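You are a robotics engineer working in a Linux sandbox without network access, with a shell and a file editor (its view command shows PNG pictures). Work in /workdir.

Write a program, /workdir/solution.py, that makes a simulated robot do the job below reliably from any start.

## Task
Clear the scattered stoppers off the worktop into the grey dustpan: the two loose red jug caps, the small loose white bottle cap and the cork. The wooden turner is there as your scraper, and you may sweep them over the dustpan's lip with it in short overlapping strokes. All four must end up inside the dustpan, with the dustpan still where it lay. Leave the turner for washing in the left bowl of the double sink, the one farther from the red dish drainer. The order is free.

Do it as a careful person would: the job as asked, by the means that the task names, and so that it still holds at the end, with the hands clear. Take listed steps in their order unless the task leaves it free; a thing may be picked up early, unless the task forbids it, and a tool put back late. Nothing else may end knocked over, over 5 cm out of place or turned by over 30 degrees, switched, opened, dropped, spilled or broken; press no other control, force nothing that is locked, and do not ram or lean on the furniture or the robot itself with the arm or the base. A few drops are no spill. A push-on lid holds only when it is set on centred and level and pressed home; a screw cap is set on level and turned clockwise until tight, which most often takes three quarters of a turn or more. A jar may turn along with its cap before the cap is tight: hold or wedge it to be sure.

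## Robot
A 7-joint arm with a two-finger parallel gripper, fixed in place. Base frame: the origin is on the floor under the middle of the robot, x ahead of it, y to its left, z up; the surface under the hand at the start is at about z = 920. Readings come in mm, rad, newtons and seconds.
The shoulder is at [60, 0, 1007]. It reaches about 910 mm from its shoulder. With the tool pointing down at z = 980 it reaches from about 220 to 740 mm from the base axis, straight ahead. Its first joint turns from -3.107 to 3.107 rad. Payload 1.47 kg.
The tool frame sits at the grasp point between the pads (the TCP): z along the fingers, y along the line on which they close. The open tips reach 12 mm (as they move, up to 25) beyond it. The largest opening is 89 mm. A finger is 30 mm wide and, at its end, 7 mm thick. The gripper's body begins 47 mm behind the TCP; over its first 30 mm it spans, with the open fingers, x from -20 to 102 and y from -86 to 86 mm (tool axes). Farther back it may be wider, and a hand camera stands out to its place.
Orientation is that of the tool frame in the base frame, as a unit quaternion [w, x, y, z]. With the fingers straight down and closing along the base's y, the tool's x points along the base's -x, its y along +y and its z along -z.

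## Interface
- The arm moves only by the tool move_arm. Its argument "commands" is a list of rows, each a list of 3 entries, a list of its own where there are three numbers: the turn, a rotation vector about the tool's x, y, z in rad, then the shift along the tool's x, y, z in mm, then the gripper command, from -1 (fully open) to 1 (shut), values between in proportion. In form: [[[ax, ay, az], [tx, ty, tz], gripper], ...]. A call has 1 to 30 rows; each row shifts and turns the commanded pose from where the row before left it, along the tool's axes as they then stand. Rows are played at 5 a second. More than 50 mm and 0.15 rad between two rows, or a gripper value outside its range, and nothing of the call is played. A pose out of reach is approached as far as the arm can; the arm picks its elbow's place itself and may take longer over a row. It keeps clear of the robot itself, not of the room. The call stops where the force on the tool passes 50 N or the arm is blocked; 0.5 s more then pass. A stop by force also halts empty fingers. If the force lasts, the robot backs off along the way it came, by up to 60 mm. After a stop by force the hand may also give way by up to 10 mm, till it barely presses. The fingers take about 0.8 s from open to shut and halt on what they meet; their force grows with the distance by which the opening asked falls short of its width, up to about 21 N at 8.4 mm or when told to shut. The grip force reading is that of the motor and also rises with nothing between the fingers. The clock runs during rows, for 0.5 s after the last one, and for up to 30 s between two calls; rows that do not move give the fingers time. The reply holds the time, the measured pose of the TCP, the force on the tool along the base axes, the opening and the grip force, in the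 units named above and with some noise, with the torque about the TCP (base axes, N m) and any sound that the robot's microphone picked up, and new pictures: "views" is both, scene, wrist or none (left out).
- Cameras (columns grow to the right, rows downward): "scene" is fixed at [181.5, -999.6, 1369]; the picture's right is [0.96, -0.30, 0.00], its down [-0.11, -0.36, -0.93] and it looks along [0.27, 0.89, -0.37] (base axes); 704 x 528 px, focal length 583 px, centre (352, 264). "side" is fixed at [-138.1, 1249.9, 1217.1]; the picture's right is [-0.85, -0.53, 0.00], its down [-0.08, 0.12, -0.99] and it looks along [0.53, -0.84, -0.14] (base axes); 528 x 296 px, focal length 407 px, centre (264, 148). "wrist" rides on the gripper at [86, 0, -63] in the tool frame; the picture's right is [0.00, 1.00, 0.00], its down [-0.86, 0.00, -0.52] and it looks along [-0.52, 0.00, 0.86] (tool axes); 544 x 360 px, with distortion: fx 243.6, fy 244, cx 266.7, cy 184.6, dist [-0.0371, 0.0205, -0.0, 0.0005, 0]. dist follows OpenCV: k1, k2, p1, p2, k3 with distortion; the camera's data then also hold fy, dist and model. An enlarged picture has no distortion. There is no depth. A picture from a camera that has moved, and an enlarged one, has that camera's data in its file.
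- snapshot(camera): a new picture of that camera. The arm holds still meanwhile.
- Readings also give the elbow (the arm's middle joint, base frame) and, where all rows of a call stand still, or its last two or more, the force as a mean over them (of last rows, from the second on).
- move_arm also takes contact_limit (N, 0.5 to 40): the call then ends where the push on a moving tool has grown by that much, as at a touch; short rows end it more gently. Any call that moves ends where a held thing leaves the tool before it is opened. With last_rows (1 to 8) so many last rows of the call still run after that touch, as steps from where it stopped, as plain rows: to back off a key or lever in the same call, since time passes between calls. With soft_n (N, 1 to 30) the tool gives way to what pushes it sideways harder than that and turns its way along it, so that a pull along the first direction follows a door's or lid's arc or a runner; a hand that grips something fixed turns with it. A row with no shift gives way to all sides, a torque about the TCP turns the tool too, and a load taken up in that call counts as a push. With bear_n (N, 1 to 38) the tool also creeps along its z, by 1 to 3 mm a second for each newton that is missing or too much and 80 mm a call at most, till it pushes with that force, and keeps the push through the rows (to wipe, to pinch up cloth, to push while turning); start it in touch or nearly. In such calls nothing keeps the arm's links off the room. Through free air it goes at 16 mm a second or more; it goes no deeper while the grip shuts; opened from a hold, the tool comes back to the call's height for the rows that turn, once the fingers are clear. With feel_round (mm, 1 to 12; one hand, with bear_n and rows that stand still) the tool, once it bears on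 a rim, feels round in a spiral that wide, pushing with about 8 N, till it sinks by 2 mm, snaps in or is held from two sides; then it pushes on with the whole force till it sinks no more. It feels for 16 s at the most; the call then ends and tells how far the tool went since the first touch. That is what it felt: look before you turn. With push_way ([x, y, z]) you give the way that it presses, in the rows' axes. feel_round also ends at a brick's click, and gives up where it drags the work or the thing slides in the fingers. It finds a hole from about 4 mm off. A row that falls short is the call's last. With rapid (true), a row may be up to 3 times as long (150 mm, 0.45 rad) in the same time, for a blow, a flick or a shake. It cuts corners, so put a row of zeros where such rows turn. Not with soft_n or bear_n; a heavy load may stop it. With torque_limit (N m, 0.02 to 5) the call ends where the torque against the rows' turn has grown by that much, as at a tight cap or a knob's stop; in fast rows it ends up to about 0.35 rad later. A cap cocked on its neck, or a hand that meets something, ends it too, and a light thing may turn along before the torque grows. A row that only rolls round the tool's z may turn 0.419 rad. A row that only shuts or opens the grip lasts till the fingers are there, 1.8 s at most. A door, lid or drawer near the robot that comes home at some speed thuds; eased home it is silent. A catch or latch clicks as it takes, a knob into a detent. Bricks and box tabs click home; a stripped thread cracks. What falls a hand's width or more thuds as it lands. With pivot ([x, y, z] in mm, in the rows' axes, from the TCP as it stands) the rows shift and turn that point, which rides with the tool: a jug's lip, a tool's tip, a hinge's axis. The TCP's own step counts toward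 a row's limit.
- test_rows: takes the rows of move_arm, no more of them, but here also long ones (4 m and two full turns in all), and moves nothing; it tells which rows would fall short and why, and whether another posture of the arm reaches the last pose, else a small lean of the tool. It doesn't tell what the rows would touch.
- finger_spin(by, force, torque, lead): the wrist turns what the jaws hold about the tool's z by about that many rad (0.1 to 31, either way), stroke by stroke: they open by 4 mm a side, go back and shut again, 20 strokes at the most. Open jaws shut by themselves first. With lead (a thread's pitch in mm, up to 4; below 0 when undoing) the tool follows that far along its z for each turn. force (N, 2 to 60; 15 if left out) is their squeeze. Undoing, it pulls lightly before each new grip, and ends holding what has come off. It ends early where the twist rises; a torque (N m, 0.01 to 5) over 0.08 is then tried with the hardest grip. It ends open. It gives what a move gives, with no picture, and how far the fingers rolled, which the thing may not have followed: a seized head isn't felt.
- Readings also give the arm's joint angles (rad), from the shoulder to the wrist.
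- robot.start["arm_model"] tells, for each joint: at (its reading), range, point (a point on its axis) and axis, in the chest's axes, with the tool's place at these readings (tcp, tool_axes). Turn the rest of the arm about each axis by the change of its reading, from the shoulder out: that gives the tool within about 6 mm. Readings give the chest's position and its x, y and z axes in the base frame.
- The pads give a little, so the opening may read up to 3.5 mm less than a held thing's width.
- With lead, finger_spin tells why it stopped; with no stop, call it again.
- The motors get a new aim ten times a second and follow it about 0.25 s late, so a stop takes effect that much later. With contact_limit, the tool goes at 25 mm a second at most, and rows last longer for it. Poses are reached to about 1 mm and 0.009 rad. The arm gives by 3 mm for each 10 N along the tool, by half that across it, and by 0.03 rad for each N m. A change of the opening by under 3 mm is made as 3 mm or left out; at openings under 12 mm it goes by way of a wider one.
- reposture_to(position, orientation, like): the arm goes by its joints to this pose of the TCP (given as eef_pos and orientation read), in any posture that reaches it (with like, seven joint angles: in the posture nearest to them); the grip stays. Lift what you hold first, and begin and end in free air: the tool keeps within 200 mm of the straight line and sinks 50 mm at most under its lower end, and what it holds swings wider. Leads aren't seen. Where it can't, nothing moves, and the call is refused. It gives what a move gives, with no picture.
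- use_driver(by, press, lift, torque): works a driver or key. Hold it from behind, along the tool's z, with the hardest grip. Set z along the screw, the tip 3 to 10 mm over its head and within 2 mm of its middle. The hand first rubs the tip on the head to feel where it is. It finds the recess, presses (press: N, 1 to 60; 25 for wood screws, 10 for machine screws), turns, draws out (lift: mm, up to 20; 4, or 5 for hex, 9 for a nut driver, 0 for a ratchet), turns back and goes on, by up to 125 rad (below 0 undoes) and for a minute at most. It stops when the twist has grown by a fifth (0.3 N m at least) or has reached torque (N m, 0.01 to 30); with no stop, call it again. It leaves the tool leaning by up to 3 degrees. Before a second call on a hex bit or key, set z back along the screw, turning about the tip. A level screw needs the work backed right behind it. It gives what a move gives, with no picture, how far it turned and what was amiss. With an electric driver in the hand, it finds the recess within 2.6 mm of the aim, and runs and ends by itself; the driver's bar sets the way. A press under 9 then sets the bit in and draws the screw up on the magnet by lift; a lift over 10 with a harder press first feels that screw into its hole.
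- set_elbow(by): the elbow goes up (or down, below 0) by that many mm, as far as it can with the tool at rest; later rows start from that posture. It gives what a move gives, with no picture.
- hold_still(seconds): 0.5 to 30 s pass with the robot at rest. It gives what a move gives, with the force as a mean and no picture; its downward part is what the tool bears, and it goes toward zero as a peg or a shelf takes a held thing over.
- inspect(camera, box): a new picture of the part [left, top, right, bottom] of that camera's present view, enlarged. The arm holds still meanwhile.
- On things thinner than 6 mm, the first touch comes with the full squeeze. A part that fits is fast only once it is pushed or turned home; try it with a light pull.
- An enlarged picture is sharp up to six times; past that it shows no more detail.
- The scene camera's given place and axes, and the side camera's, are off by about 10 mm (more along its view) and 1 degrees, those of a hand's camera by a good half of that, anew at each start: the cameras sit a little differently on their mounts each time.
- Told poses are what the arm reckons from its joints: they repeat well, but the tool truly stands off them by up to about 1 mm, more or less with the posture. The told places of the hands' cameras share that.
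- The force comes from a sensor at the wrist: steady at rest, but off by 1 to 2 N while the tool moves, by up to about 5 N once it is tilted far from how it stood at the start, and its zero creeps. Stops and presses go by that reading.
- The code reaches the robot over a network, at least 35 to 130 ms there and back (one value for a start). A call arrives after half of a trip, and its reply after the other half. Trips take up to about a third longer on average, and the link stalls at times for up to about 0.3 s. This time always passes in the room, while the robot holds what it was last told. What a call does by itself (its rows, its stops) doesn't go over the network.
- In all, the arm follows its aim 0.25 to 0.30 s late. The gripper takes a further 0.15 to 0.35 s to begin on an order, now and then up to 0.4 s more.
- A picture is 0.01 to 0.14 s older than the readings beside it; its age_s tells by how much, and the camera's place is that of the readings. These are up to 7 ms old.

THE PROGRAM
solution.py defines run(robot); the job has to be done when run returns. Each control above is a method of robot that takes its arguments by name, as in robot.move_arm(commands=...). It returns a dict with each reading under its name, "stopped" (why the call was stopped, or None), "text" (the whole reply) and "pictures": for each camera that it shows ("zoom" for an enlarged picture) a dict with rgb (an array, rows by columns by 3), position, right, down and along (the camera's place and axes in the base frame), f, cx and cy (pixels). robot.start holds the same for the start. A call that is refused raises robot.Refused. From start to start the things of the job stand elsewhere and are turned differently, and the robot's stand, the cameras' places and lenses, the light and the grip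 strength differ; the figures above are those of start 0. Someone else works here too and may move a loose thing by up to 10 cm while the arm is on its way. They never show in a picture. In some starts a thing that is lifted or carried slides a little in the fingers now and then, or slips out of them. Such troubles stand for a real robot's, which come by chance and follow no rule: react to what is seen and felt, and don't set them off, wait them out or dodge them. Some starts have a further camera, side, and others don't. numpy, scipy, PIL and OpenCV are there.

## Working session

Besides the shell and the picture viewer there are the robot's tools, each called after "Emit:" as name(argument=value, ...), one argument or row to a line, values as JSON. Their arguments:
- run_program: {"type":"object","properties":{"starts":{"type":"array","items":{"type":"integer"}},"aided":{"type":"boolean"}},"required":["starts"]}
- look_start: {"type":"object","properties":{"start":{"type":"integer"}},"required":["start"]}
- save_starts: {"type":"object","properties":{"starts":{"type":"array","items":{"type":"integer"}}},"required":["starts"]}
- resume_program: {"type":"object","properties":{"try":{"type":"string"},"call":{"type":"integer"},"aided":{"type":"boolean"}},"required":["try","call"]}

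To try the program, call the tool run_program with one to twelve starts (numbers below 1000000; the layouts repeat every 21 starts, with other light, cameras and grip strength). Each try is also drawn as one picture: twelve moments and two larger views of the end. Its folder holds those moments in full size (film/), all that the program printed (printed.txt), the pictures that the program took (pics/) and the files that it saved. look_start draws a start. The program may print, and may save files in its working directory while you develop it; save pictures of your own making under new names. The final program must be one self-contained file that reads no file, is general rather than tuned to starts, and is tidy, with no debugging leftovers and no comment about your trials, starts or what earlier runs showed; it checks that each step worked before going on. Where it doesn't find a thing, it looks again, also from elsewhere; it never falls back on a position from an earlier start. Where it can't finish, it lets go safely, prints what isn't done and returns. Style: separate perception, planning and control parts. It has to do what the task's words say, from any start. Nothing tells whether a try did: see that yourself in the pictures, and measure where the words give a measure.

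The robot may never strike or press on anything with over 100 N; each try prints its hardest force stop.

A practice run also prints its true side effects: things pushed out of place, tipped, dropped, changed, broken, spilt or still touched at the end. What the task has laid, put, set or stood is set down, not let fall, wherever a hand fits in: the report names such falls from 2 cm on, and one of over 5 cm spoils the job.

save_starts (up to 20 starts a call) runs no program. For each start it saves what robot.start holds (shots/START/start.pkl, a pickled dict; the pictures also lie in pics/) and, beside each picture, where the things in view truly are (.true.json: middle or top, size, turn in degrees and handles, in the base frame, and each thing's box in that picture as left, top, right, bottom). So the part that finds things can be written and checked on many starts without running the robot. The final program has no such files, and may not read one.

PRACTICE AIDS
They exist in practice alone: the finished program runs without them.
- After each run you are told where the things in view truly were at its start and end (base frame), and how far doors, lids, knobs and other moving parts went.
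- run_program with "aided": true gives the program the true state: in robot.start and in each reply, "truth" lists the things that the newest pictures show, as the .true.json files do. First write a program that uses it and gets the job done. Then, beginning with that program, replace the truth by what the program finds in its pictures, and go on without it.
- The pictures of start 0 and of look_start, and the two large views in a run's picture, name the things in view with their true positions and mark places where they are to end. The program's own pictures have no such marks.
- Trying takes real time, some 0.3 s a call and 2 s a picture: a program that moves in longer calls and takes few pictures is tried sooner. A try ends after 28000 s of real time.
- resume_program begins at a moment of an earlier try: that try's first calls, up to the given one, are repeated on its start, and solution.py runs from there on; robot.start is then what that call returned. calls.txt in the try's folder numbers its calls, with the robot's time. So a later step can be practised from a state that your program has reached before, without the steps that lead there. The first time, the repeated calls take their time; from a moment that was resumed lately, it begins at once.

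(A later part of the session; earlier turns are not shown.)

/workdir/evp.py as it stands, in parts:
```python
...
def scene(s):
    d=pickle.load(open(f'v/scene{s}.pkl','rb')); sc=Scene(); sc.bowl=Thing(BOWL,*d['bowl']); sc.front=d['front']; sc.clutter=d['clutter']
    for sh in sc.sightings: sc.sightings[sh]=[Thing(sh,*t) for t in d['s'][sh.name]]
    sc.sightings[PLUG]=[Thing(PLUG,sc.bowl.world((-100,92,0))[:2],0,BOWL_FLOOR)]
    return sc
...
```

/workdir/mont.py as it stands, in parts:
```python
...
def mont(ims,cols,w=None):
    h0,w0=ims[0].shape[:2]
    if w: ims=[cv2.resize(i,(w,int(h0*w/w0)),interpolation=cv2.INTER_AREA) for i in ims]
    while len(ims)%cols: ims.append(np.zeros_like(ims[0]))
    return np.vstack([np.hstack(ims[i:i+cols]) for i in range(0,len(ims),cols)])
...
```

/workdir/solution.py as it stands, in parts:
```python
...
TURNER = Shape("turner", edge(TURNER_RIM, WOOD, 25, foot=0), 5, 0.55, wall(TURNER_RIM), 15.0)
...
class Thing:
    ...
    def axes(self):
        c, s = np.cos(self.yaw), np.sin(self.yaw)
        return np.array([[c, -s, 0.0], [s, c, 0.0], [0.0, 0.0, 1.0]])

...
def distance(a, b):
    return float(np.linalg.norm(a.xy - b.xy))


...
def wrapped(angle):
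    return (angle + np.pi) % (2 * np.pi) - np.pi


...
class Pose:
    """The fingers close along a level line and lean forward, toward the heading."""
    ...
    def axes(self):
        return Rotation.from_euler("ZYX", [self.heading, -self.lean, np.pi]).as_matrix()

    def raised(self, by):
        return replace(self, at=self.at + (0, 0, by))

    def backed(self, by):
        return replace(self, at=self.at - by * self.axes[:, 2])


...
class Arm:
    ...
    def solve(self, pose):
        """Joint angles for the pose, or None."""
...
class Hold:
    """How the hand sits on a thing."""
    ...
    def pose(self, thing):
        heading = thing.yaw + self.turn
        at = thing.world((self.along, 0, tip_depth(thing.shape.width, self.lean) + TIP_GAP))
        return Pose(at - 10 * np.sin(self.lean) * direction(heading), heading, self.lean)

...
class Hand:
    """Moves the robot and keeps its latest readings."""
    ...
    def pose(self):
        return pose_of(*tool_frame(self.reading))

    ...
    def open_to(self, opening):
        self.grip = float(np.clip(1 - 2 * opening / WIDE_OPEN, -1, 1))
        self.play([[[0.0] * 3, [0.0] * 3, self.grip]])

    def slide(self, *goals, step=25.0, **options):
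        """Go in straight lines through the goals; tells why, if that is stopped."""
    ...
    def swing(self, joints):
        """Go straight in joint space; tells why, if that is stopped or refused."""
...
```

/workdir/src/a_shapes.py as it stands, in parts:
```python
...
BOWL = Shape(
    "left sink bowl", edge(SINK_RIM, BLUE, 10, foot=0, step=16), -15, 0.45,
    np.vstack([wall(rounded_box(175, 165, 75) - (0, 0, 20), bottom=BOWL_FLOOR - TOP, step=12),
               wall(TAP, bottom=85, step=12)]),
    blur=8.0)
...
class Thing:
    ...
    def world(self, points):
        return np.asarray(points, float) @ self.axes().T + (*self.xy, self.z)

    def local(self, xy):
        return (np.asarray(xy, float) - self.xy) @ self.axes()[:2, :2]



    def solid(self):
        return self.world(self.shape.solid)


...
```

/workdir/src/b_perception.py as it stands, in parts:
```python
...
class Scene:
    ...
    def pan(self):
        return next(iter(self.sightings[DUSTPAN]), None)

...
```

Emit:
run_program(
  starts=[0,21,42,63],
  aided=true,
)

```text
start 0: the program ran to its end; ended at 72 s after 60 calls; force stops 0; side effects: turner was dropped, not set down; picture: runs/017_start0/film.png
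truly, at the start (base frame, mm): lid middle [440.0, 200.0, 927.0], turned -90.0 degrees; dustpan middle [450.0, 680.0, 952.0], turned -76.0 degrees; lid middle [550.0, 130.0, 927.0], turned -90.0 degrees; lid middle [420.0, 90.0, 928.0], turned -90.0 degrees; bottle cork middle [650.0, 100.0, 935.0], turned -175.0 degrees; wooden turner middle [486.0, -73.0, 923.0], turned 69.0 degrees; left sink bowl top [643.0, -379.0, 705.0], turned -90.0 degrees
truly, at the end (base frame, mm): lid middle [443.0, 187.0, 927.0], turned -86.0 degrees; dustpan middle [450.0, 680.0, 952.0], turned -76.0 degrees; lid middle [550.0, 130.0, 927.0], turned -90.0 degrees; lid middle [423.0, 83.0, 928.0], turned -88.0 degrees; bottle cork middle [650.0, 100.0, 935.0], turned -175.0 degrees; wooden turner middle [487.0, 168.0, 923.0], turned 115.0 degrees; left sink bowl top [643.0, -379.0, 705.0], turned -90.0 degrees; cutlery cupboard right drawer middle [519.0, 186.0, 765.0], slid to 0.0 (shut 0.0, open 420.0); scouring sponge middle [895.0, 202.0, 991.0]
truly, parts that move: cutlery cupboard right drawer slides from 0 (shut) to 420 (open) mm: 0 at the start, 0 to 0 on the way, 0 at the end

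start 21: the program ran to its end; ended at 97 s after 90 calls; force stops 0; side effects: none; picture: runs/017_start21/film.png
truly, at the start (base frame, mm): lid middle [440.0, 200.0, 927.0], turned -90.0 degrees; dustpan middle [450.0, 680.0, 952.0], turned -76.0 degrees; lid middle [550.0, 130.0, 927.0], turned -90.0 degrees; lid middle [420.0, 90.0, 928.0], turned -90.0 degrees; bottle cork middle [650.0, 100.0, 935.0], turned -175.0 degrees; wooden turner middle [486.0, -73.0, 923.0], turned 69.0 degrees; left sink bowl top [642.0, -379.0, 705.0], turned -90.0 degrees
truly, at the end (base frame, mm): lid middle [440.0, 200.0, 927.0], turned -90.0 degrees; dustpan middle [450.0, 680.0, 952.0], turned -76.0 degrees; lid middle [550.0, 130.0, 927.0], turned -90.0 degrees; lid middle [423.0, 88.0, 928.0], turned -87.0 degrees; bottle cork middle [650.0, 100.0, 935.0], turned -175.0 degrees; wooden turner middle [466.0, 153.0, 930.0], turned 115.0 degrees; left sink bowl top [642.0, -379.0, 705.0], turned -90.0 degrees; cutlery cupboard right drawer middle [519.0, 186.0, 765.0], slid to 0.0 (shut 0.0, open 420.0)
truly, parts that move: cutlery cupboard right drawer slides from 0 (shut) to 420 (open) mm: 0 at the start, 0 to 0 on the way, 0 at the end; cutlery cupboard left drawer slides from 0 (shut) to 420 (open) mm: 0 at the start, 0 to 0 on the way, 0 at the end

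start 42: the program ran to its end; ended at 71 s after 72 calls; force stops 0; side effects: none; picture: runs/017_start42/film.png
truly, at the start (base frame, mm): lid middle [440.0, 200.0, 927.0], turned -90.0 degrees; dustpan middle [450.0, 680.0, 952.0], turned -76.0 degrees; lid middle [550.0, 130.0, 927.0], turned -90.0 degrees; lid middle [420.0, 90.0, 928.0], turned -90.0 degrees; bottle cork middle [650.0, 100.0, 935.0], turned -175.0 degrees; wooden turner middle [486.0, -73.0, 923.0], turned 69.0 degrees; left sink bowl top [643.0, -379.0, 705.0], turned -90.0 degrees
truly, at the end (base frame, mm): lid middle [440.0, 200.0, 927.0], turned -90.0 degrees; dustpan middle [450.0, 680.0, 952.0], turned -76.0 degrees; lid middle [550.0, 130.0, 927.0], turned -90.0 degrees; lid middle [424.0, 124.0, 928.0], turned -109.0 degrees; bottle cork middle [655.0, 107.0, 935.0], turned -175.0 degrees; wooden turner middle [498.0, 65.0, 923.0], turned 98.0 degrees; left sink bowl top [643.0, -379.0, 705.0], turned -90.0 degrees; cutlery cupboard right drawer middle [519.0, 186.0, 765.0], slid to 0.0 (shut 0.0, open 420.0)
truly, parts that move: cutlery cupboard right drawer slides from 0 (shut) to 420 (open) mm: 0 at the start, 0 to 0 on the way, 0 at the end

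start 63: the program ran to its end; ended at 90 s after 89 calls; force stops 0; side effects: none; picture: runs/017_start63/film.png
truly, at the start (base frame, mm): lid middle [440.0, 200.0, 927.0], turned -90.0 degrees; dustpan middle [450.0, 680.0, 952.0], turned -76.0 degrees; lid middle [550.0, 130.0, 927.0], turned -90.0 degrees; lid middle [420.0, 90.0, 928.0], turned -90.0 degrees; bottle cork middle [650.0, 100.0, 935.0], turned -175.0 degrees; wooden turner middle [486.0, -73.0, 923.0], turned 69.0 degrees; left sink bowl top [642.0, -379.0, 705.0], turned -90.0 degrees
truly, at the end (base frame, mm): lid middle [440.0, 200.0, 927.0], turned -90.0 degrees; dustpan middle [450.0, 680.0, 952.0], turned -76.0 degrees; lid middle [550.0, 130.0, 927.0], turned -90.0 degrees; lid middle [420.0, 89.0, 928.0], turned -90.0 degrees; bottle cork middle [650.0, 100.0, 935.0], turned -175.0 degrees; wooden turner middle [483.0, 183.0, 923.0], turned 120.0 degrees; left sink bowl top [642.0, -379.0, 705.0], turned -90.0 degrees; cutlery cupboard right drawer middle [519.0, 186.0, 765.0], slid to 0.0 (shut 0.0, open 420.0)
truly, parts that move: cutlery cupboard right drawer slides from 0 (shut) to 420 (open) mm: 0 at the start, 0 to 0 on the way, 0 at the end
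```

```bash
cd /workdir; tail runs/017*/out.txt
```

```text
==> runs/017_start0/out.txt <==
0 0.5 -21.4 F-0 -21.8 -21.7 -22.1 -22.3 -24.1 -24.0 -24.2 -23.8 ok 20.5
0 -1.2 -21.0 F2 -21.9 -68.0 LOST 15.4
12 -0.5 -23.7 F1 -93.7 LOST 16.0
30 -0.5 -39.1 F18 LOST 15.1

==> runs/017_start21/out.txt <==
0 0.5 -22.0 F0 -24.5 -24.5 -24.6 -62.9 LOST 16.6
0 -1.2 -21.8 F2 -22.9 -22.2 -22.3 -22.2 -84.3 LOST 19.7
12 -0.5 -18.4 F2 -18.7 -18.1 -19.1 -18.5 -18.5 -18.3 -18.2 -18.5 ok 25.4
30 -0.5 -20.0 F1 -20.4 -19.8 -19.9 -20.5 -20.6 -20.3 -20.8 -20.6 ok 26.1

==> runs/017_start42/out.txt <==
0 0.5 -21.6 F0 -22.6 -22.2 -22.3 -23.8 -24.4 -24.3 -24.0 -24.9 ok 27.7
0 -1.2 -22.6 F3 -22.0 -24.9 -24.8 -63.3 LOST 22.7
12 -0.5 -25.2 F3 LOST 22.6
30 -0.5 -26.9 F2 -26.2 -26.7 -30.0 -29.4 -81.6 LOST 22.1

==> runs/017_start63/out.txt <==
0 0.5 -21.9 F0 -22.4 -22.6 -22.8 -22.3 -22.6 -22.4 -21.6 -21.6 ok 27.6
0 -1.2 -21.2 F3 -21.7 -65.5 LOST 20.0
12 -0.5 -24.0 F2 -24.3 -24.8 -24.5 -25.5 -25.1 -25.0 -24.2 -24.4 ok 28.0
30 -0.5 -25.5 F2 -25.9 -25.5 -29.0 -29.3 -29.6 -29.2 -95.6 LOST 22.4
```

```bash
cd /workdir; cat > dev_x.py <<'EOF'


def run(robot):
    hand=Hand(robot)
    out=open('out.txt','w',buffering=1)
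    np.set_printoptions(precision=0,suppress=True,linewidth=200)
    B=np.array([643.,-379,0]); hand.open_to(0)
    def tip(p): return p.at+25*p.axes[:,2]
    def at_tip(xyz,heading,lean):
        p=Pose(np.array(xyz,float),heading,lean); return p.backed(25)
    def go(p):
        q=hand.arm.solve(p)
        if q is None: print('unreach',p,file=out); return False
        hand.swing(q); return True
    go(at_tip(B+(-60,60,1050),-0.5,0))
    # rim, sideways, tips 14 under the worktop
    for start,way in [((-100,0),(-1,0)),((-100,80),(-1,0)),((-100,120),(-1,0)),((0,100),(0,1)),((-80,100),(0,1)),((-120,100),(0,1)),((-90,90),(-1,1)),((60,100),(0,1)),((0,-100),(0,-1)),((-90,-90),(-1,-1))]:
        w=np.array([*way,0.])/np.hypot(*way); h=np.arctan2(w[1],w[0])
        h=min((wrapped(h),wrapped(h+np.pi)),key=lambda a:abs(wrapped(a+0.5)))
        z=906 if way[1]>=0 else 880
        p=at_tip(B+(*start,z),h,0)
        if not go(p.raised(70)): continue
        hand.slide(p); s=hand.slide(replace(p,at=p.at+130*w),contact_limit=4)
        print('rim',start,way,z,'edge at',tip(hand.pose)+15*w-B,hand.reading['force'],bool(s),file=out)
        hand.slide(p,p.raised(70))
    # walls, deeper, fingers leaning 35 deg toward the wall
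    for way,start in [((0,1),(-20,40)),((0,-1),(-20,-40)),((1,0),(20,0)),((-1,0),(-60,0)),((-1,1),(-40,40)),((1,-1),(20,-20))]:
        w=np.array([*way,0.])/np.hypot(*way); h=np.arctan2(w[1],w[0]); lean=0.6
        if way[0]<0: h,lean=wrapped(h+np.pi),-0.5
        p=at_tip(B+(*start,860),h,lean)
        if not go(p.raised(130)): continue
        for z in (860,800,760,725):
            p=at_tip(B+(*start,z),h,lean)
            if hand.slide(p,contact_limit=8): print('blocked',way,z,tip(hand.pose)-B,file=out); break
            s=hand.slide(replace(p,at=p.at+200*w),contact_limit=4)
            print('wall',way,z,'edge at',tip(hand.pose)+12*w-B,hand.reading['force'],hand.reading['ft_torque'],bool(s),file=out)
            hand.slide(p)
        hand.slide(p.raised(990-z))
    for xy in [(0,0),(-60,0),(-60,-60),(0,70),(40,60),(-20,-90)]:
        p=at_tip(B+(*xy,740),-0.5,0)
        if xy==(0,0): go(p.raised(260))
        hand.slide(p,contact_limit=8); hand.slide(p.raised(-50),contact_limit=4,step=3); print('floor',xy,tip(hand.pose)-B,hand.reading['force'],file=out); hand.slide(p)
EOF
cat src/*.py dev_x.py > solution.py
```

```text
(no output)
```

Emit:
run_program(
  starts=[0],
  aided=true,
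)

```text
start 0: the program ran to its end; ended at 277 s after 94 calls; force stops 0; side effects: none; picture: runs/018_start0/film.png
truly, at the start (base frame, mm): lid middle [440.0, 200.0, 927.0], turned -90.0 degrees; dustpan middle [450.0, 680.0, 952.0], turned -76.0 degrees; lid middle [550.0, 130.0, 927.0], turned -90.0 degrees; lid middle [420.0, 90.0, 928.0], turned -90.0 degrees; bottle cork middle [650.0, 100.0, 935.0], turned -175.0 degrees; wooden turner middle [486.0, -73.0, 923.0], turned 69.0 degrees; left sink bowl top [643.0, -379.0, 705.0], turned -90.0 degrees
truly, at the end (base frame, mm): lid middle [440.0, 200.0, 927.0], turned -90.0 degrees; dustpan middle [450.0, 680.0, 952.0], turned -76.0 degrees; lid middle [550.0, 130.0, 927.0], turned -90.0 degrees; lid middle [420.0, 90.0, 928.0], turned -90.0 degrees; bottle cork middle [650.0, 100.0, 935.0], turned -175.0 degrees; wooden turner middle [486.0, -73.0, 923.0], turned 69.0 degrees; left sink bowl top [643.0, -379.0, 705.0], turned -90.0 degrees; sink plug middle [542.0, -289.0, 719.0], turned -90.0 degrees; tap spout middle [847.0, -521.0, 1020.0], turned to 0.0 degrees (shut 0.0, open 80.0); tap lever middle [908.0, -569.0, 1045.0], turned to 0.0 degrees (shut 0.0, open 28.0); dish liquid bottle middle [873.0, -237.0, 1044.0], turned -107.0 degrees
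truly, parts that move: tap spout turns from 0 (shut) to 80 (open) degrees: 0 at the start, 0 to 0 on the way, 0 at the end; tap lever turns from 0 (shut) to 28 (open) degrees: 0 at the start, 0 to 0 on the way, 0 at the end; cutlery cupboard right drawer slides from 0 (shut) to 420 (open) mm: 0 at the start, 0 to 0 on the way, 0 at the end; sink cupboard left door turns from 0 (shut) to 105 (open) degrees: 0 at the start, 0 to 0 on the way, 0 at the end
```

```bash
cd /workdir; cat runs/018*/out.txt
```

```text
rim (-100, 0) (-1, 0) 906 edge at [-198.   -1.  907.] [1.4, -0.3, -0.7] True
rim (-100, 80) (-1, 0) 906 edge at [-198.   80.  906.] [1.2, -0.3, -0.1] True
rim (-100, 120) (-1, 0) 906 edge at [-198.  120.  906.] [0.5, -0.1, -0.4] True
rim (0, 100) (0, 1) 906 edge at [ -1. 188. 906.] [0.2, -0.7, -0.1] True
rim (-80, 100) (0, 1) 906 edge at [-80. 189. 906.] [0.2, -0.6, -0.4] True
rim (-120, 100) (0, 1) 906 edge at [-119.  189.  906.] [0.2, -0.6, -0.3] True
rim (-90, 90) (-1, 1) 906 edge at [-164.  165.  907.] [0.8, -0.3, 0.0] True
unreach Pose(at=array([ 703., -279., 1001.]), heading=np.float64(-1.5707963267948966), lean=0)
unreach Pose(at=array([ 643., -479.,  975.]), heading=np.float64(-1.5707963267948966), lean=0)
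rim (-90, -90) (-1, -1) 880 edge at [-170. -170.  881.] [0.2, 0.7, -0.2] True
unreach Pose(at=array([ 623., -353., 1011.]), heading=np.float64(1.5707963267948966), lean=0.6)
wall (0, -1) 860 edge at [ -20. -190.  861.] [0.3, 0.5, -0.1] [-0.03, 0.02, -0.02] True
wall (0, -1) 800 edge at [ -20. -190.  799.] [-0.1, 1.0, -0.2] [-0.06, 0.02, -0.02] True
wall (0, -1) 760 edge at [ -20. -173.  760.] [0.3, 0.4, -0.4] [-0.05, 0.03, -0.03] True
wall (0, -1) 725 edge at [ -21. -173.  725.] [0.2, 0.3, -0.3] [-0.04, 0.03, -0.02] True
wall (1, 0) 860 edge at [187.  -1. 860.] [-0.1, 0.3, 0.0] [-0.03, -0.01, -0.03] False
wall (1, 0) 800 edge at [188.  -0. 801.] [-0.3, 0.1, -0.1] [0.0, -0.04, -0.01] False
blocked (1, 0) 760 [ 25.  -4. 777.]
unreach Pose(at=array([ 595., -379., 1012.]), heading=np.float64(0.0), lean=-0.5)
unreach Pose(at=array([ 611., -347., 1012.]), heading=np.float64(-0.7853981633974492), lean=-0.5)
wall (1, -1) 860 edge at [ 129. -129.  862.] [0.1, 0.2, -0.6] [-0.05, -0.02, -0.04] False
wall (1, -1) 800 edge at [ 128. -129.  800.] [0.2, 0.0, 0.0] [0.0, 0.01, -0.02] False
wall (1, -1) 760 edge at [ 127. -128.  760.] [-0.4, 0.2, 0.1] [0.0, -0.05, -0.01] False
blocked (1, -1) 725 [ 31. -20. 750.]
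unreach Pose(at=array([ 643., -379., 1025.]), heading=-0.5, lean=0)
floor (0, 0) [  0.   1. 704.] [-0.1, -0.1, 0.0]
floor (-60, 0) [-59.  -1. 704.] [-0.7, 0.2, 0.6]
floor (-60, -60) [-59. -60. 704.] [-0.3, 0.4, 0.1]
floor (0, 70) [  0.  70. 705.] [-0.2, 0.4, 0.6]
floor (40, 60) [ 41.  60. 704.] [-0.4, 0.2, 0.1]
floor (-20, -90) [-17. -75. 725.] [-0.1, 0.1, -0.2]
```

```bash
cd /workdir; cat > dev_x.py <<'EOF'


def run(robot):
    hand=Hand(robot)
    out=open('out.txt','w',buffering=1)
    def truth():
        for cam in ('scene','wrist'):
            r=robot.snapshot(camera=cam); t=[t for t in r['truth'] if 'turner' in t['name']]
            if t: return t[0]
    def rel():
        t=truth(); return '%.1f/%d'%(t['centre'][2]-hand.pose.at[2],t['tilt'])
    goal=Thing(TURNER,np.array([643-198+71.,-379+189-71]),np.radians(45))
    for n in range(5):
        t=truth(); yaw=np.radians(t['yaw']+90)
        if np.sin(yaw)<0: yaw+=np.pi
        th=Thing(TURNER,np.array(t['centre'][:2]),yaw)
        if distance(th,goal)<15: break
        hold=Hold(0,np.pi,20)
        p=hold.pose(th); p.heading=wrapped(p.heading); g=hold.pose(goal); g.heading=wrapped(g.heading)
        hand.swing(hand.arm.solve(p.raised(60)))
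        hand.open_to(46); hand.slide(p.raised(20),p.raised(3),p,step=8); hand.open_to(0)
        hand.slide(p.raised(15))
        if not hand.swing(hand.arm.solve(replace(g,at=g.at+(0,80,15)))): hand.slide(g.raised(10),g.raised(1))
        print('carry',hand.opening,truth(),file=out)
        hand.open_to(38); hand.slide(hand.pose.raised(40))
    print('bridged',truth(),file=out)
    g=hold.pose(th); g.heading=wrapped(g.heading)
    hand.slide(g.raised(10)); print(hand.slide(g.raised(-15),contact_limit=4),file=out); hand.open_to(0)
    log=[rel()]
    hand.slide(g.raised(40))
    for k in range(30):
        if hand.opening<5: break
        hand.swing(hand.arm.solve(Pose(np.array([470,-80,1000.]) if k%2 else np.array([450,120,1030.]),-0.4+(0.8 if k%2==0 else 0),0))); log.append(rel())
    print(*log,'LOST' if hand.opening<5 else 'ok',hand.reading['grasp_force'],file=out)
    if hand.opening>5: hand.slide(hand.pose.raised(-100),contact_limit=4)
    hand.open_to(46); hand.slide(hand.pose.raised(40))
EOF
cat src/*.py dev_x.py > solution.py
```

```text
(no output)
```

Emit:
run_program(
  starts=[0,21,42,63],
  aided=true,
)

```text
start 0: the program ran to its end; ended at 92 s after 80 calls; force stops 0; side effects: none; picture: runs/019_start0/film.png
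truly, at the start (base frame, mm): lid middle [440.0, 200.0, 927.0], turned -90.0 degrees; dustpan middle [450.0, 680.0, 952.0], turned -76.0 degrees; lid middle [550.0, 130.0, 927.0], turned -90.0 degrees; lid middle [420.0, 90.0, 928.0], turned -90.0 degrees; bottle cork middle [650.0, 100.0, 935.0], turned -175.0 degrees; wooden turner middle [486.0, -73.0, 923.0], turned 69.0 degrees; left sink bowl top [643.0, -379.0, 705.0], turned -90.0 degrees
truly, at the end (base frame, mm): lid middle [440.0, 200.0, 927.0], turned -90.0 degrees; dustpan middle [450.0, 680.0, 952.0], turned -76.0 degrees; lid middle [550.0, 130.0, 927.0], turned -90.0 degrees; lid middle [422.0, 96.0, 928.0], turned -92.0 degrees; bottle cork middle [650.0, 100.0, 935.0], turned -175.0 degrees; wooden turner middle [487.0, 75.0, 923.0], turned 103.0 degrees; left sink bowl top [643.0, -379.0, 705.0], turned -90.0 degrees; cutlery cupboard right drawer middle [519.0, 186.0, 765.0], slid to 0.0 (shut 0.0, open 420.0)
truly, parts that move: cutlery cupboard right drawer slides from 0 (shut) to 420 (open) mm: 0 at the start, 0 to 0 on the way, 0 at the end; tap spout turns from 0 (shut) to 80 (open) degrees: 0 at the start, 0 to 0 on the way, 0 at the end

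start 21: the program ran to its end; ended at 84 s after 85 calls; force stops 0; side effects: none; picture: runs/019_start21/film.png
truly, at the start (base frame, mm): lid middle [440.0, 200.0, 927.0], turned -90.0 degrees; dustpan middle [450.0, 680.0, 952.0], turned -76.0 degrees; lid middle [550.0, 130.0, 927.0], turned -90.0 degrees; lid middle [420.0, 90.0, 928.0], turned -90.0 degrees; bottle cork middle [650.0, 100.0, 935.0], turned -175.0 degrees; wooden turner middle [486.0, -73.0, 923.0], turned 69.0 degrees; left sink bowl top [642.0, -379.0, 705.0], turned -90.0 degrees
truly, at the end (base frame, mm): lid middle [440.0, 200.0, 927.0], turned -90.0 degrees; dustpan middle [450.0, 680.0, 952.0], turned -76.0 degrees; lid middle [550.0, 130.0, 927.0], turned -90.0 degrees; lid middle [420.0, 90.0, 928.0], turned -90.0 degrees; bottle cork middle [650.0, 100.0, 935.0], turned -175.0 degrees; wooden turner middle [496.0, -71.0, 923.0], turned 70.0 degrees; cutlery cupboard right drawer middle [519.0, 186.0, 765.0], slid to 0.0 (shut 0.0, open 420.0); dish liquid bottle middle [873.0, -237.0, 1044.0], turned -107.0 degrees
truly, parts that move: cutlery cupboard right drawer slides from 0 (shut) to 420 (open) mm: 0 at the start, 0 to 0 on the way, 0 at the end; tap spout turns from 0 (shut) to 80 (open) degrees: 0 at the start, 0 to 0 on the way, 0 at the end

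start 42: the program ran to its end; ended at 66 s after 69 calls; force stops 0; side effects: turner was dropped, not set down; picture: runs/019_start42/film.png
truly, at the start (base frame, mm): lid middle [440.0, 200.0, 927.0], turned -90.0 degrees; dustpan middle [450.0, 680.0, 952.0], turned -76.0 degrees; lid middle [550.0, 130.0, 927.0], turned -90.0 degrees; lid middle [420.0, 90.0, 928.0], turned -90.0 degrees; bottle cork middle [650.0, 100.0, 935.0], turned -175.0 degrees; wooden turner middle [486.0, -73.0, 923.0], turned 69.0 degrees; left sink bowl top [643.0, -379.0, 705.0], turned -90.0 degrees
truly, at the end (base frame, mm): lid middle [440.0, 200.0, 927.0], turned -90.0 degrees; dustpan middle [450.0, 680.0, 952.0], turned -76.0 degrees; lid middle [550.0, 130.0, 927.0], turned -90.0 degrees; lid middle [427.0, 74.0, 928.0], turned -102.0 degrees; bottle cork middle [650.0, 100.0, 935.0], turned -175.0 degrees; wooden turner middle [467.0, 153.0, 931.0], turned 132.0 degrees; left sink bowl top [643.0, -379.0, 705.0], turned -90.0 degrees; cutlery cupboard right drawer middle [519.0, 186.0, 765.0], slid to 0.0 (shut 0.0, open 420.0)
truly, parts that move: cutlery cupboard right drawer slides from 0 (shut) to 420 (open) mm: 0 at the start, 0 to 0 on the way, 0 at the end; tap spout turns from 0 (shut) to 80 (open) degrees: 0 at the start, 0 to 0 on the way, 0 at the end

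start 63: the program ran to its end; ended at 89 s after 87 calls; force stops 0; side effects: none; picture: runs/019_start63/film.png
truly, at the start (base frame, mm): lid middle [440.0, 200.0, 927.0], turned -90.0 degrees; dustpan middle [450.0, 680.0, 952.0], turned -76.0 degrees; lid middle [550.0, 130.0, 927.0], turned -90.0 degrees; lid middle [420.0, 90.0, 928.0], turned -90.0 degrees; bottle cork middle [650.0, 100.0, 935.0], turned -175.0 degrees; wooden turner middle [486.0, -73.0, 923.0], turned 69.0 degrees; left sink bowl top [642.0, -379.0, 705.0], turned -90.0 degrees
truly, at the end (base frame, mm): lid middle [440.0, 200.0, 927.0], turned -90.0 degrees; dustpan middle [450.0, 680.0, 952.0], turned -76.0 degrees; lid middle [550.0, 130.0, 927.0], turned -90.0 degrees; lid middle [420.0, 90.0, 928.0], turned -90.0 degrees; bottle cork middle [650.0, 100.0, 935.0], turned -175.0 degrees; wooden turner middle [499.0, 39.0, 923.0], turned 94.0 degrees; left sink bowl top [642.0, -379.0, 705.0], turned -90.0 degrees; cutlery cupboard right drawer middle [519.0, 186.0, 765.0], slid to 0.0 (shut 0.0, open 420.0)
truly, parts that move: cutlery cupboard right drawer slides from 0 (shut) to 420 (open) mm: 0 at the start, 0 to 0 on the way, 0 at the end; tap spout turns from 0 (shut) to 80 (open) degrees: 0 at the start, 0 to 0 on the way, 0 at the end
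```

```bash
cd /workdir; tail runs/019*/out.txt
```

```text
==> runs/019_start0/out.txt <==
carry 0.0 {'name': 'wooden turner', 'centre': [574.0, -76.0, 923.0], 'size': [68.0, 297.0, 7.0], 'yaw': 69.0, 'tilt': 0, 'foot_top_z': [920.0, 927.0]}
carry 0.0 {'name': 'wooden turner', 'centre': [521.0, -167.0, 923.0], 'size': [68.0, 297.0, 7.0], 'yaw': -27.0, 'tilt': 0, 'foot_top_z': [920.0, 927.0]}
carry 20.1 {'name': 'wooden turner', 'centre': [515.0, -262.0, 924.0], 'size': [68.0, 297.0, 7.0], 'yaw': -45.0, 'tilt': 0, 'foot_top_z': [920.0, 928.0]}
bridged {'name': 'wooden turner', 'centre': [515.0, -262.0, 923.0], 'size': [68.0, 297.0, 7.0], 'yaw': -45.0, 'tilt': 0, 'foot_top_z': [920.0, 927.0]}
None
-7.1/0 -9.9/2 -10.0/2 -10.7/2 -9.2/2 -9.9/2 -9.1/2 -9.6/2 -11.7/3 -12.1/3 -12.5/3 -12.2/3 -11.7/3 -12.0/3 -11.7/3 -11.3/3 -11.5/3 -103.9/0 LOST 16.0

==> runs/019_start21/out.txt <==
carry 20.0 {'name': 'wooden turner', 'centre': [516.0, -261.0, 924.0], 'size': [68.0, 297.0, 7.0], 'yaw': -45.0, 'tilt': 0, 'foot_top_z': [920.0, 928.0]}
bridged {'name': 'wooden turner', 'centre': [515.0, -261.0, 923.0], 'size': [68.0, 297.0, 7.0], 'yaw': -45.0, 'tilt': 0, 'foot_top_z': [920.0, 927.0]}
None
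-7.9/0 -7.1/0 -7.8/0 -7.3/0 -13.4/3 -13.2/3 -13.1/3 -13.1/4 -18.2/6 -20.6/8 -20.8/8 -22.9/10 -22.5/10 -22.8/10 -22.9/10 -23.4/10 -23.6/10 -23.1/11 -23.3/11 -23.0/10 -23.3/10 -23.4/11 -23.0/10 -22.4/11 -23.5/11 -25.1/18 -24.6/18 -25.2/21 -24.7/20 -25.4/20 -25.1/20 ok 26.3

==> runs/019_start42/out.txt <==
carry 20.0 {'name': 'wooden turner', 'centre': [516.0, -262.0, 924.0], 'size': [68.0, 297.0, 7.0], 'yaw': -45.0, 'tilt': 0, 'foot_top_z': [920.0, 928.0]}
bridged {'name': 'wooden turner', 'centre': [516.0, -262.0, 923.0], 'size': [68.0, 297.0, 7.0], 'yaw': -45.0, 'tilt': 0, 'foot_top_z': [920.0, 927.0]}
None
-6.8/0 -10.5/2 -10.8/2 -10.0/2 -15.3/5 -15.6/5 -15.0/5 -15.3/5 -17.3/7 -23.2/12 -24.1/20 -24.2/20 -24.8/20 -24.6/24 -24.3/20 -24.9/21 -24.9/20 -24.5/20 -24.8/20 -24.7/20 -25.6/20 -25.0/20 -25.4/20 -96.8/18 LOST 22.5

==> runs/019_start63/out.txt <==
carry 0.0 {'name': 'wooden turner', 'centre': [488.0, -70.0, 923.0], 'size': [68.0, 297.0, 7.0], 'yaw': 69.0, 'tilt': 0, 'foot_top_z': [920.0, 927.0]}
carry 20.1 {'name': 'wooden turner', 'centre': [516.0, -260.0, 924.0], 'size': [68.0, 297.0, 7.0], 'yaw': -45.0, 'tilt': 0, 'foot_top_z': [920.0, 929.0]}
bridged {'name': 'wooden turner', 'centre': [515.0, -260.0, 923.0], 'size': [68.0, 297.0, 7.0], 'yaw': -45.0, 'tilt': 0, 'foot_top_z': [920.0, 927.0]}
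None
-7.0/0 -13.3/3 -13.0/4 -13.2/3 -12.5/3 -13.3/3 -12.7/3 -12.3/4 -12.4/3 -17.0/6 -17.2/6 -16.8/6 -16.9/6 -17.0/6 -22.0/9 -21.3/8 -23.5/11 -23.3/11 -23.4/11 -24.8/15 -24.7/15 -24.5/15 -24.0/15 -24.8/15 -24.4/15 -24.6/15 -24.6/15 -101.2/0 LOST 21.9
```

```bash
cd /workdir; cat ev.py; cat evp.py; cat lay.py; ls v | head -50
```

```text
import sys,pickle,time,glob,os
exec(open('src/a_shapes.py').read()+open('src/b_perception.py').read())
import lay
from mont import mont
np.set_printoptions(precision=1,suppress=True,linewidth=200)
cv2.setNumThreads(1)
def views(s):
    L=pickle.load(open(glob.glob(f'runs/01[01]_start{s}/log.pkl')[0],'rb'))
    f=f'v/mount{s}.npy'
    if os.path.exists(f): return [View(p,r,np.load(f)) for p,r in L]
    V=[View(p,r,np.zeros(6)) for p,r in L]; t=time.time(); m=calibrate(V); np.save(f,m)
    print('cal',np.degrees(m[:3]),m[3:],'%.1fs'%(time.time()-t))
    return V
def truth(s):
    G={RED_CAP:[],WHITE_CAP:[],CORK:[],BOWL:[Thing(BOWL,np.array([592.,-329]),0.)]}
    for o in lay.layout(s%21):
        k=o['name'];c=np.array(o.get('centre',o.get('top'))[:2]); y=np.radians(o.get('yaw',0))
        if k=='lid': sh=RED_CAP if o['size'][0]>40 else WHITE_CAP; G[sh].append(Thing(sh,c))
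        if k=='bottle cork': G[CORK].append(Thing(CORK,c))
        if k=='dustpan': G[DUSTPAN]=[Thing(DUSTPAN,c,y)]
        if k=='wooden turner': G[TURNER]=[Thing(TURNER,c,y+np.pi/2)]
        if k=='left sink bowl': G[BOWL]=[Thing(BOWL,c,y+np.pi/2)]
    return G
def report(F,G):
    hit=[];false=[]
    for f in F:
        g=min(G,key=lambda g:distance(f,g)); dy=np.degrees((f.yaw-g.yaw+np.pi)%(2*np.pi)-np.pi)
        if distance(f,g)<25 and (f.shape.is_round or abs(dy)<15): hit.append('%02.0f/%.0f'%(100*f.score,distance(f,g))+('' if f.shape.is_round else '/%.0fd'%dy))
        else: false.append(f.score)
    return '%s%s'%(' '.join(hit[:len(G)]) or 'MISS',' F%02.0f'%(100*max(false)) if false else '')
def mosaic(S,xy,z=920):
    import warnings; warnings.simplefilter('ignore')
    A=[]
    for v in S:
        px=v.pixels(np.dstack([xy,np.full(xy.shape[:2],z)])); ok=cv2.remap(v.unhidden,px,None,1)==255
        A.append(np.where(ok[...,None],cv2.remap(v.rgb,px,None,1).astype(np.float32),np.nan))
    return np.nan_to_num(np.nanmedian(A,0))[:,:,::-1]
def counter_xy(bowl,step=4,x=(-380,330),y=(1300,-400)):
    Y,X=np.meshgrid(np.arange(y[0],y[1],-step),np.arange(x[1],x[0],-step))
    return bowl.world(np.dstack([X,Y,0*X]))[...,:2]
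def on(mask,grid,xy):
    c=((xy-grid.low)/grid.step).astype(np.float32)
    return cv2.remap(mask.astype(np.uint8),c,None,0)>0
def study(s):
    S=views(s);G=truth(s)
    t=time.time(); out=[]
    sc=Scene(); sc.survey(S); bowl=sc.bowl
    pickle.dump({'bowl':(bowl.xy,bowl.yaw),'front':sc.front,'clutter':sc.clutter,'s':{k.name:[(t.xy,t.yaw,t.z,t.score) for t in v] for k,v in sc.sightings.items()}},open(f'v/scene{s}.pkl','wb'))
    out.append('bowl '+report([bowl],G[BOWL]))
    G[PLUG]=[Thing(PLUG,G[BOWL][0].world((-100,92,0))[:2])]
    for sh,F in sc.sightings.items():
        out.append(sh.name[:3]+' '+report(F,G[sh]))
    print('%2d'%s,' | '.join(out),len(sc.clutter),'%.0fs'%(time.time()-t),flush=True)
    xy=counter_xy(bowl); m=mosaic(S,xy).astype(np.uint8).copy()
    for x,y in bowl.local(sc.clutter[::16,:2]): cv2.circle(m,(int((1300-y)/4),int((330-x)/4)),1,(0,0,255),-1)
    cv2.putText(m,str(s),(5,20),0,.7,(0,255,255),2)
    return m
if __name__=='__main__':
  from multiprocessing import Pool
  cv2.imwrite('v/a.png',mont(Pool(2).map(study,range(21,42),1),3))
from ev import *
exec(open('src/c_planning.py').read())
def scene(s):
    d=pickle.load(open(f'v/scene{s}.pkl','rb')); sc=Scene(); sc.bowl=Thing(BOWL,*d['bowl']); sc.front=d['front']; sc.clutter=d['clutter']
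    for sh in sc.sightings: sc.sightings[sh]=[Thing(sh,*t) for t in d['s'][sh.name]]
    sc.sightings[PLUG]=[Thing(PLUG,sc.bowl.world((-100,92,0))[:2],0,BOWL_FLOOR)]
    return sc
def worst(P,way,opening,load):
    m=99
    for a,b in zip(way,way[1:]):
        for q in np.linspace(a,b,30): m=min(m,P.clearance(*P.arm.forward(q)[:2],opening,load))
    return m
def plan(s,sc=None,quiet=False):
    sc=sc or scene(s); arm=Arm(pickle.load(open(f'shots/{s%21}/start.pkl','rb'))); out=[]; t=time.time()
    q=arm.solve(arm.high_pose(1.6)); deg=np.degrees
    for th in sc.waiting():
        P=Planner(arm,sc,th); a=P.take(th)
        if a is None: out.append(th.shape.name[:3]+' NONE'); continue
        b=P.put(th,a.hold); load=a.hold.load(th)
        w1=P.route(q,a.hover,WIDE_OPEN,None); m1=worst(P,[q]+w1,WIDE_OPEN,None)
        q=arm.solve(a.above.backed(CARRY_HEIGHT)); q=arm.solve(a.hover) if q is None else q
        w2=P.route(q,b.hover,th.shape.width,load); m2=worst(P,[q]+w2,th.shape.width,load); q=w2[-1]
        site=sc.pan if th.shape.is_round else sc.bowl
        out.append('%s L%.0f %.0f/%.0f a%.0f/%.0f @%.0f,%.0f w%d:%.0f,%d:%.0f'%(th.shape.name[0],deg(a.hold.lean),a.leeway,b.leeway,deg(wrapped(a.end.heading-arm.bearing(th.xy))),deg(wrapped(b.end.heading-arm.bearing(b.thing.xy))),*site.local(b.thing.xy),len(w1),m1,len(w2),m2))
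        sc.forget(th); sc.note(th.shape,[b.thing])
    o=Planner(arm,sc).overlook(sc.pan)
    print(s,'|'.join(out),'' if o else 'NOLOOK','%.0fs'%(time.time()-t),flush=True)
if __name__=='__main__':
    from multiprocessing import Pool
    Pool(2).map(plan,range(21,42),1)
import json,glob,pickle,numpy as np
def layout(s):
    T={}
    fs=glob.glob(f'shots/{s}/pics/*.true.json')
    for f in fs:
        for o in json.load(open(f))['things']:
            c=o.get('centre',o.get('top'))
            if 'size' not in o: continue
            T[(o['name'],tuple(c))]=o
    return list(T.values())
if __name__=='__main__':
  for s in range(21):
    L=layout(s); out=[]
    for o in sorted(L,key=lambda o:(o['name'],o['size'][0])):
        c=o.get('centre',o.get('top'))
        n={'lid':'r' if o['size'][0]>40 else 'w','bottle cork':'c','dustpan':'PAN','wooden turner':'T','left sink bowl':'B'}.get(o['name'],o['name'])
        out.append('%s(%d,%d%s)'%(n,c[0],c[1],'' if n in 'rwc' else ',%d'%o['yaw']))
    print(s,' '.join(out))
a.png
mount21.npy
mount22.npy
mount23.npy
mount24.npy
mount25.npy
mount26.npy
mount27.npy
mount28.npy
mount29.npy
mount30.npy
mount31.npy
mount32.npy
mount33.npy
mount34.npy
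mount35.npy
mount36.npy
mount37.npy
mount38.npy
mount39.npy
mount40.npy
mount41.npy
s1.png
s2.png
scene21.pkl
scene22.pkl
scene23.pkl
scene24.pkl
scene25.pkl
scene26.pkl
scene27.pkl
scene28.pkl
scene29.pkl
scene30.pkl
scene31.pkl
scene32.pkl
scene33.pkl
scene34.pkl
scene35.pkl
scene36.pkl
scene37.pkl
scene38.pkl
scene39.pkl
scene40.pkl
scene41.pkl
w1.png
```

```bash
cd /workdir; export OMP_NUM_THREADS=1; cat > t3.py <<'EOF'
from evp import *
ims=[]
for s in range(21,42):
    sc=scene(s); G=truth(s); b=G[BOWL][0]; t=sc.sightings[TURNER][0]
    print(s%21,'bowl',b.xy,'%.0f'%np.degrees(b.yaw),'r %.0f'%np.linalg.norm(b.xy-(60,0)),'est-true',b.local(sc.bowl.xy),'%.1f'%np.degrees(wrapped(sc.bowl.yaw-b.yaw)),'front %.0f'%sc.front,'| tur',sc.bowl.local(t.xy),'%.0f'%np.degrees(wrapped(t.yaw-sc.bowl.yaw)),'r %.0f'%np.linalg.norm(t.xy-(60,0)))
    m=np.full((260,420,3),255,np.uint8)
    def px(xy): l=sc.bowl.local(np.array(xy)[...,:2]); return np.stack([(1400-l[...,1])/4,(350-l[...,0])/4],-1).astype(int)
    for pts,c in [(sc.clutter,(0,0,255)),(sc.pan.solid(),(200,0,0)),(t.solid(),(0,100,150)),(sc.bowl.solid(),(150,150,150)),(np.array([[60,0,0]]),(0,0,0)),(sc.bowl.world([(sc.front,y,0) for y in range(-300,1400,20)]),(0,200,0))]:
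        for p in px(pts): cv2.circle(m,tuple(map(int,p)),1 if len(pts)>1 else 5,c,-1)
    cv2.putText(m,str(s%21),(5,20),0,.7,(0,0,0),2); ims.append(m)
cv2.imwrite('v/a.png',mont(ims,4))
EOF
python3 t3.py
```

```text
0 bowl [ 643. -379.] 0 r 695 est-true [-0.7  5.3] -0.2 front -341 | tur [-157.4  299. ] 159 r 432
1 bowl [687. 222.] 45 r 665 est-true [-2.6  8.4] 0.2 front -337 | tur [ 28.7 287.2] 159 r 626
2 bowl [ 642. -379.] 0 r 695 est-true [2.3 8.3] -0.4 front -343 | tur [-115.8  306.8] -25 r 475
3 bowl [ 257. -651.] -45 r 680 est-true [-0.6  6.7] -0.1 front -340 | tur [ 19.8 371.9] 97 r 622
4 bowl [ 592. -379.] 0 r 653 est-true [3.3 7.9] -0.4 front -340 | tur [-63.1 297.3] 20 r 480
5 bowl [722. 187.] 45 r 688 est-true [-0.3  5.9] 0.1 front -338 | tur [-48.6 312.9] -9 r 551
6 bowl [722. 187.] 45 r 688 est-true [-2.6  5.9] 0.2 front -337 | tur [-303.6  350. ] 86 r 293
7 bowl [722. 187.] 45 r 688 est-true [-2.2  3.9] 0.4 front -336 | tur [ 61.6 307.8] 178 r 658
8 bowl [ 643. -379.] 0 r 695 est-true [-2.5  8.6] -0.1 front -339 | tur [ 51.  303.7] -106 r 635
9 bowl [ 592. -329.] 0 r 626 est-true [1.1 8.2] -0.5 front -346 | tur [-207.4  374.9] -4 r 334
10 bowl [ 642. -379.] 0 r 695 est-true [-0.3  9.9] 0.2 front -338 | tur [-32.9 267.4] -39 r 557
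11 bowl [ 257. -651.] -45 r 680 est-true [0.6 3.8] -0.2 front -342 | tur [-59.9 250.3] -17 r 545
12 bowl [ 593. -329.] 0 r 626 est-true [0.7 9. ] -0.7 front -347 | tur [-205.   291.4] -7 r 333
13 bowl [722. 187.] 45 r 688 est-true [-3.2  7.2] -0.1 front -338 | tur [-147.   267.5] -5 r 455
14 bowl [722. 187.] 45 r 688 est-true [-3.5  6.8] -0.1 front -338 | tur [-106.1  285.7] 172 r 493
15 bowl [722. 187.] 45 r 688 est-true [-0.4  6.2] 0.2 front -337 | tur [  6.  339.6] -83 r 605
16 bowl [722. 187.] 45 r 688 est-true [-4.4  6.7] 0.2 front -337 | tur [-10.1 273.4] -31 r 588
17 bowl [ 328. -581.] -45 r 640 est-true [-0.3  6.6] -0.4 front -344 | tur [-205.7  299.8] 39 r 406
18 bowl [ 592. -329.] 0 r 626 est-true [1.7 9.1] -0.8 front -346 | tur [-154.8  270. ] 27 r 385
19 bowl [ 642. -329.] 0 r 669 est-true [0.6 7.5] -0.6 front -346 | tur [-154.5  296.1] -29 r 432
20 bowl [ 257. -651.] -45 r 680 est-true [1.4 6.9] 0.0 front -341 | tur [-190.8  263.8] 4 r 413
```

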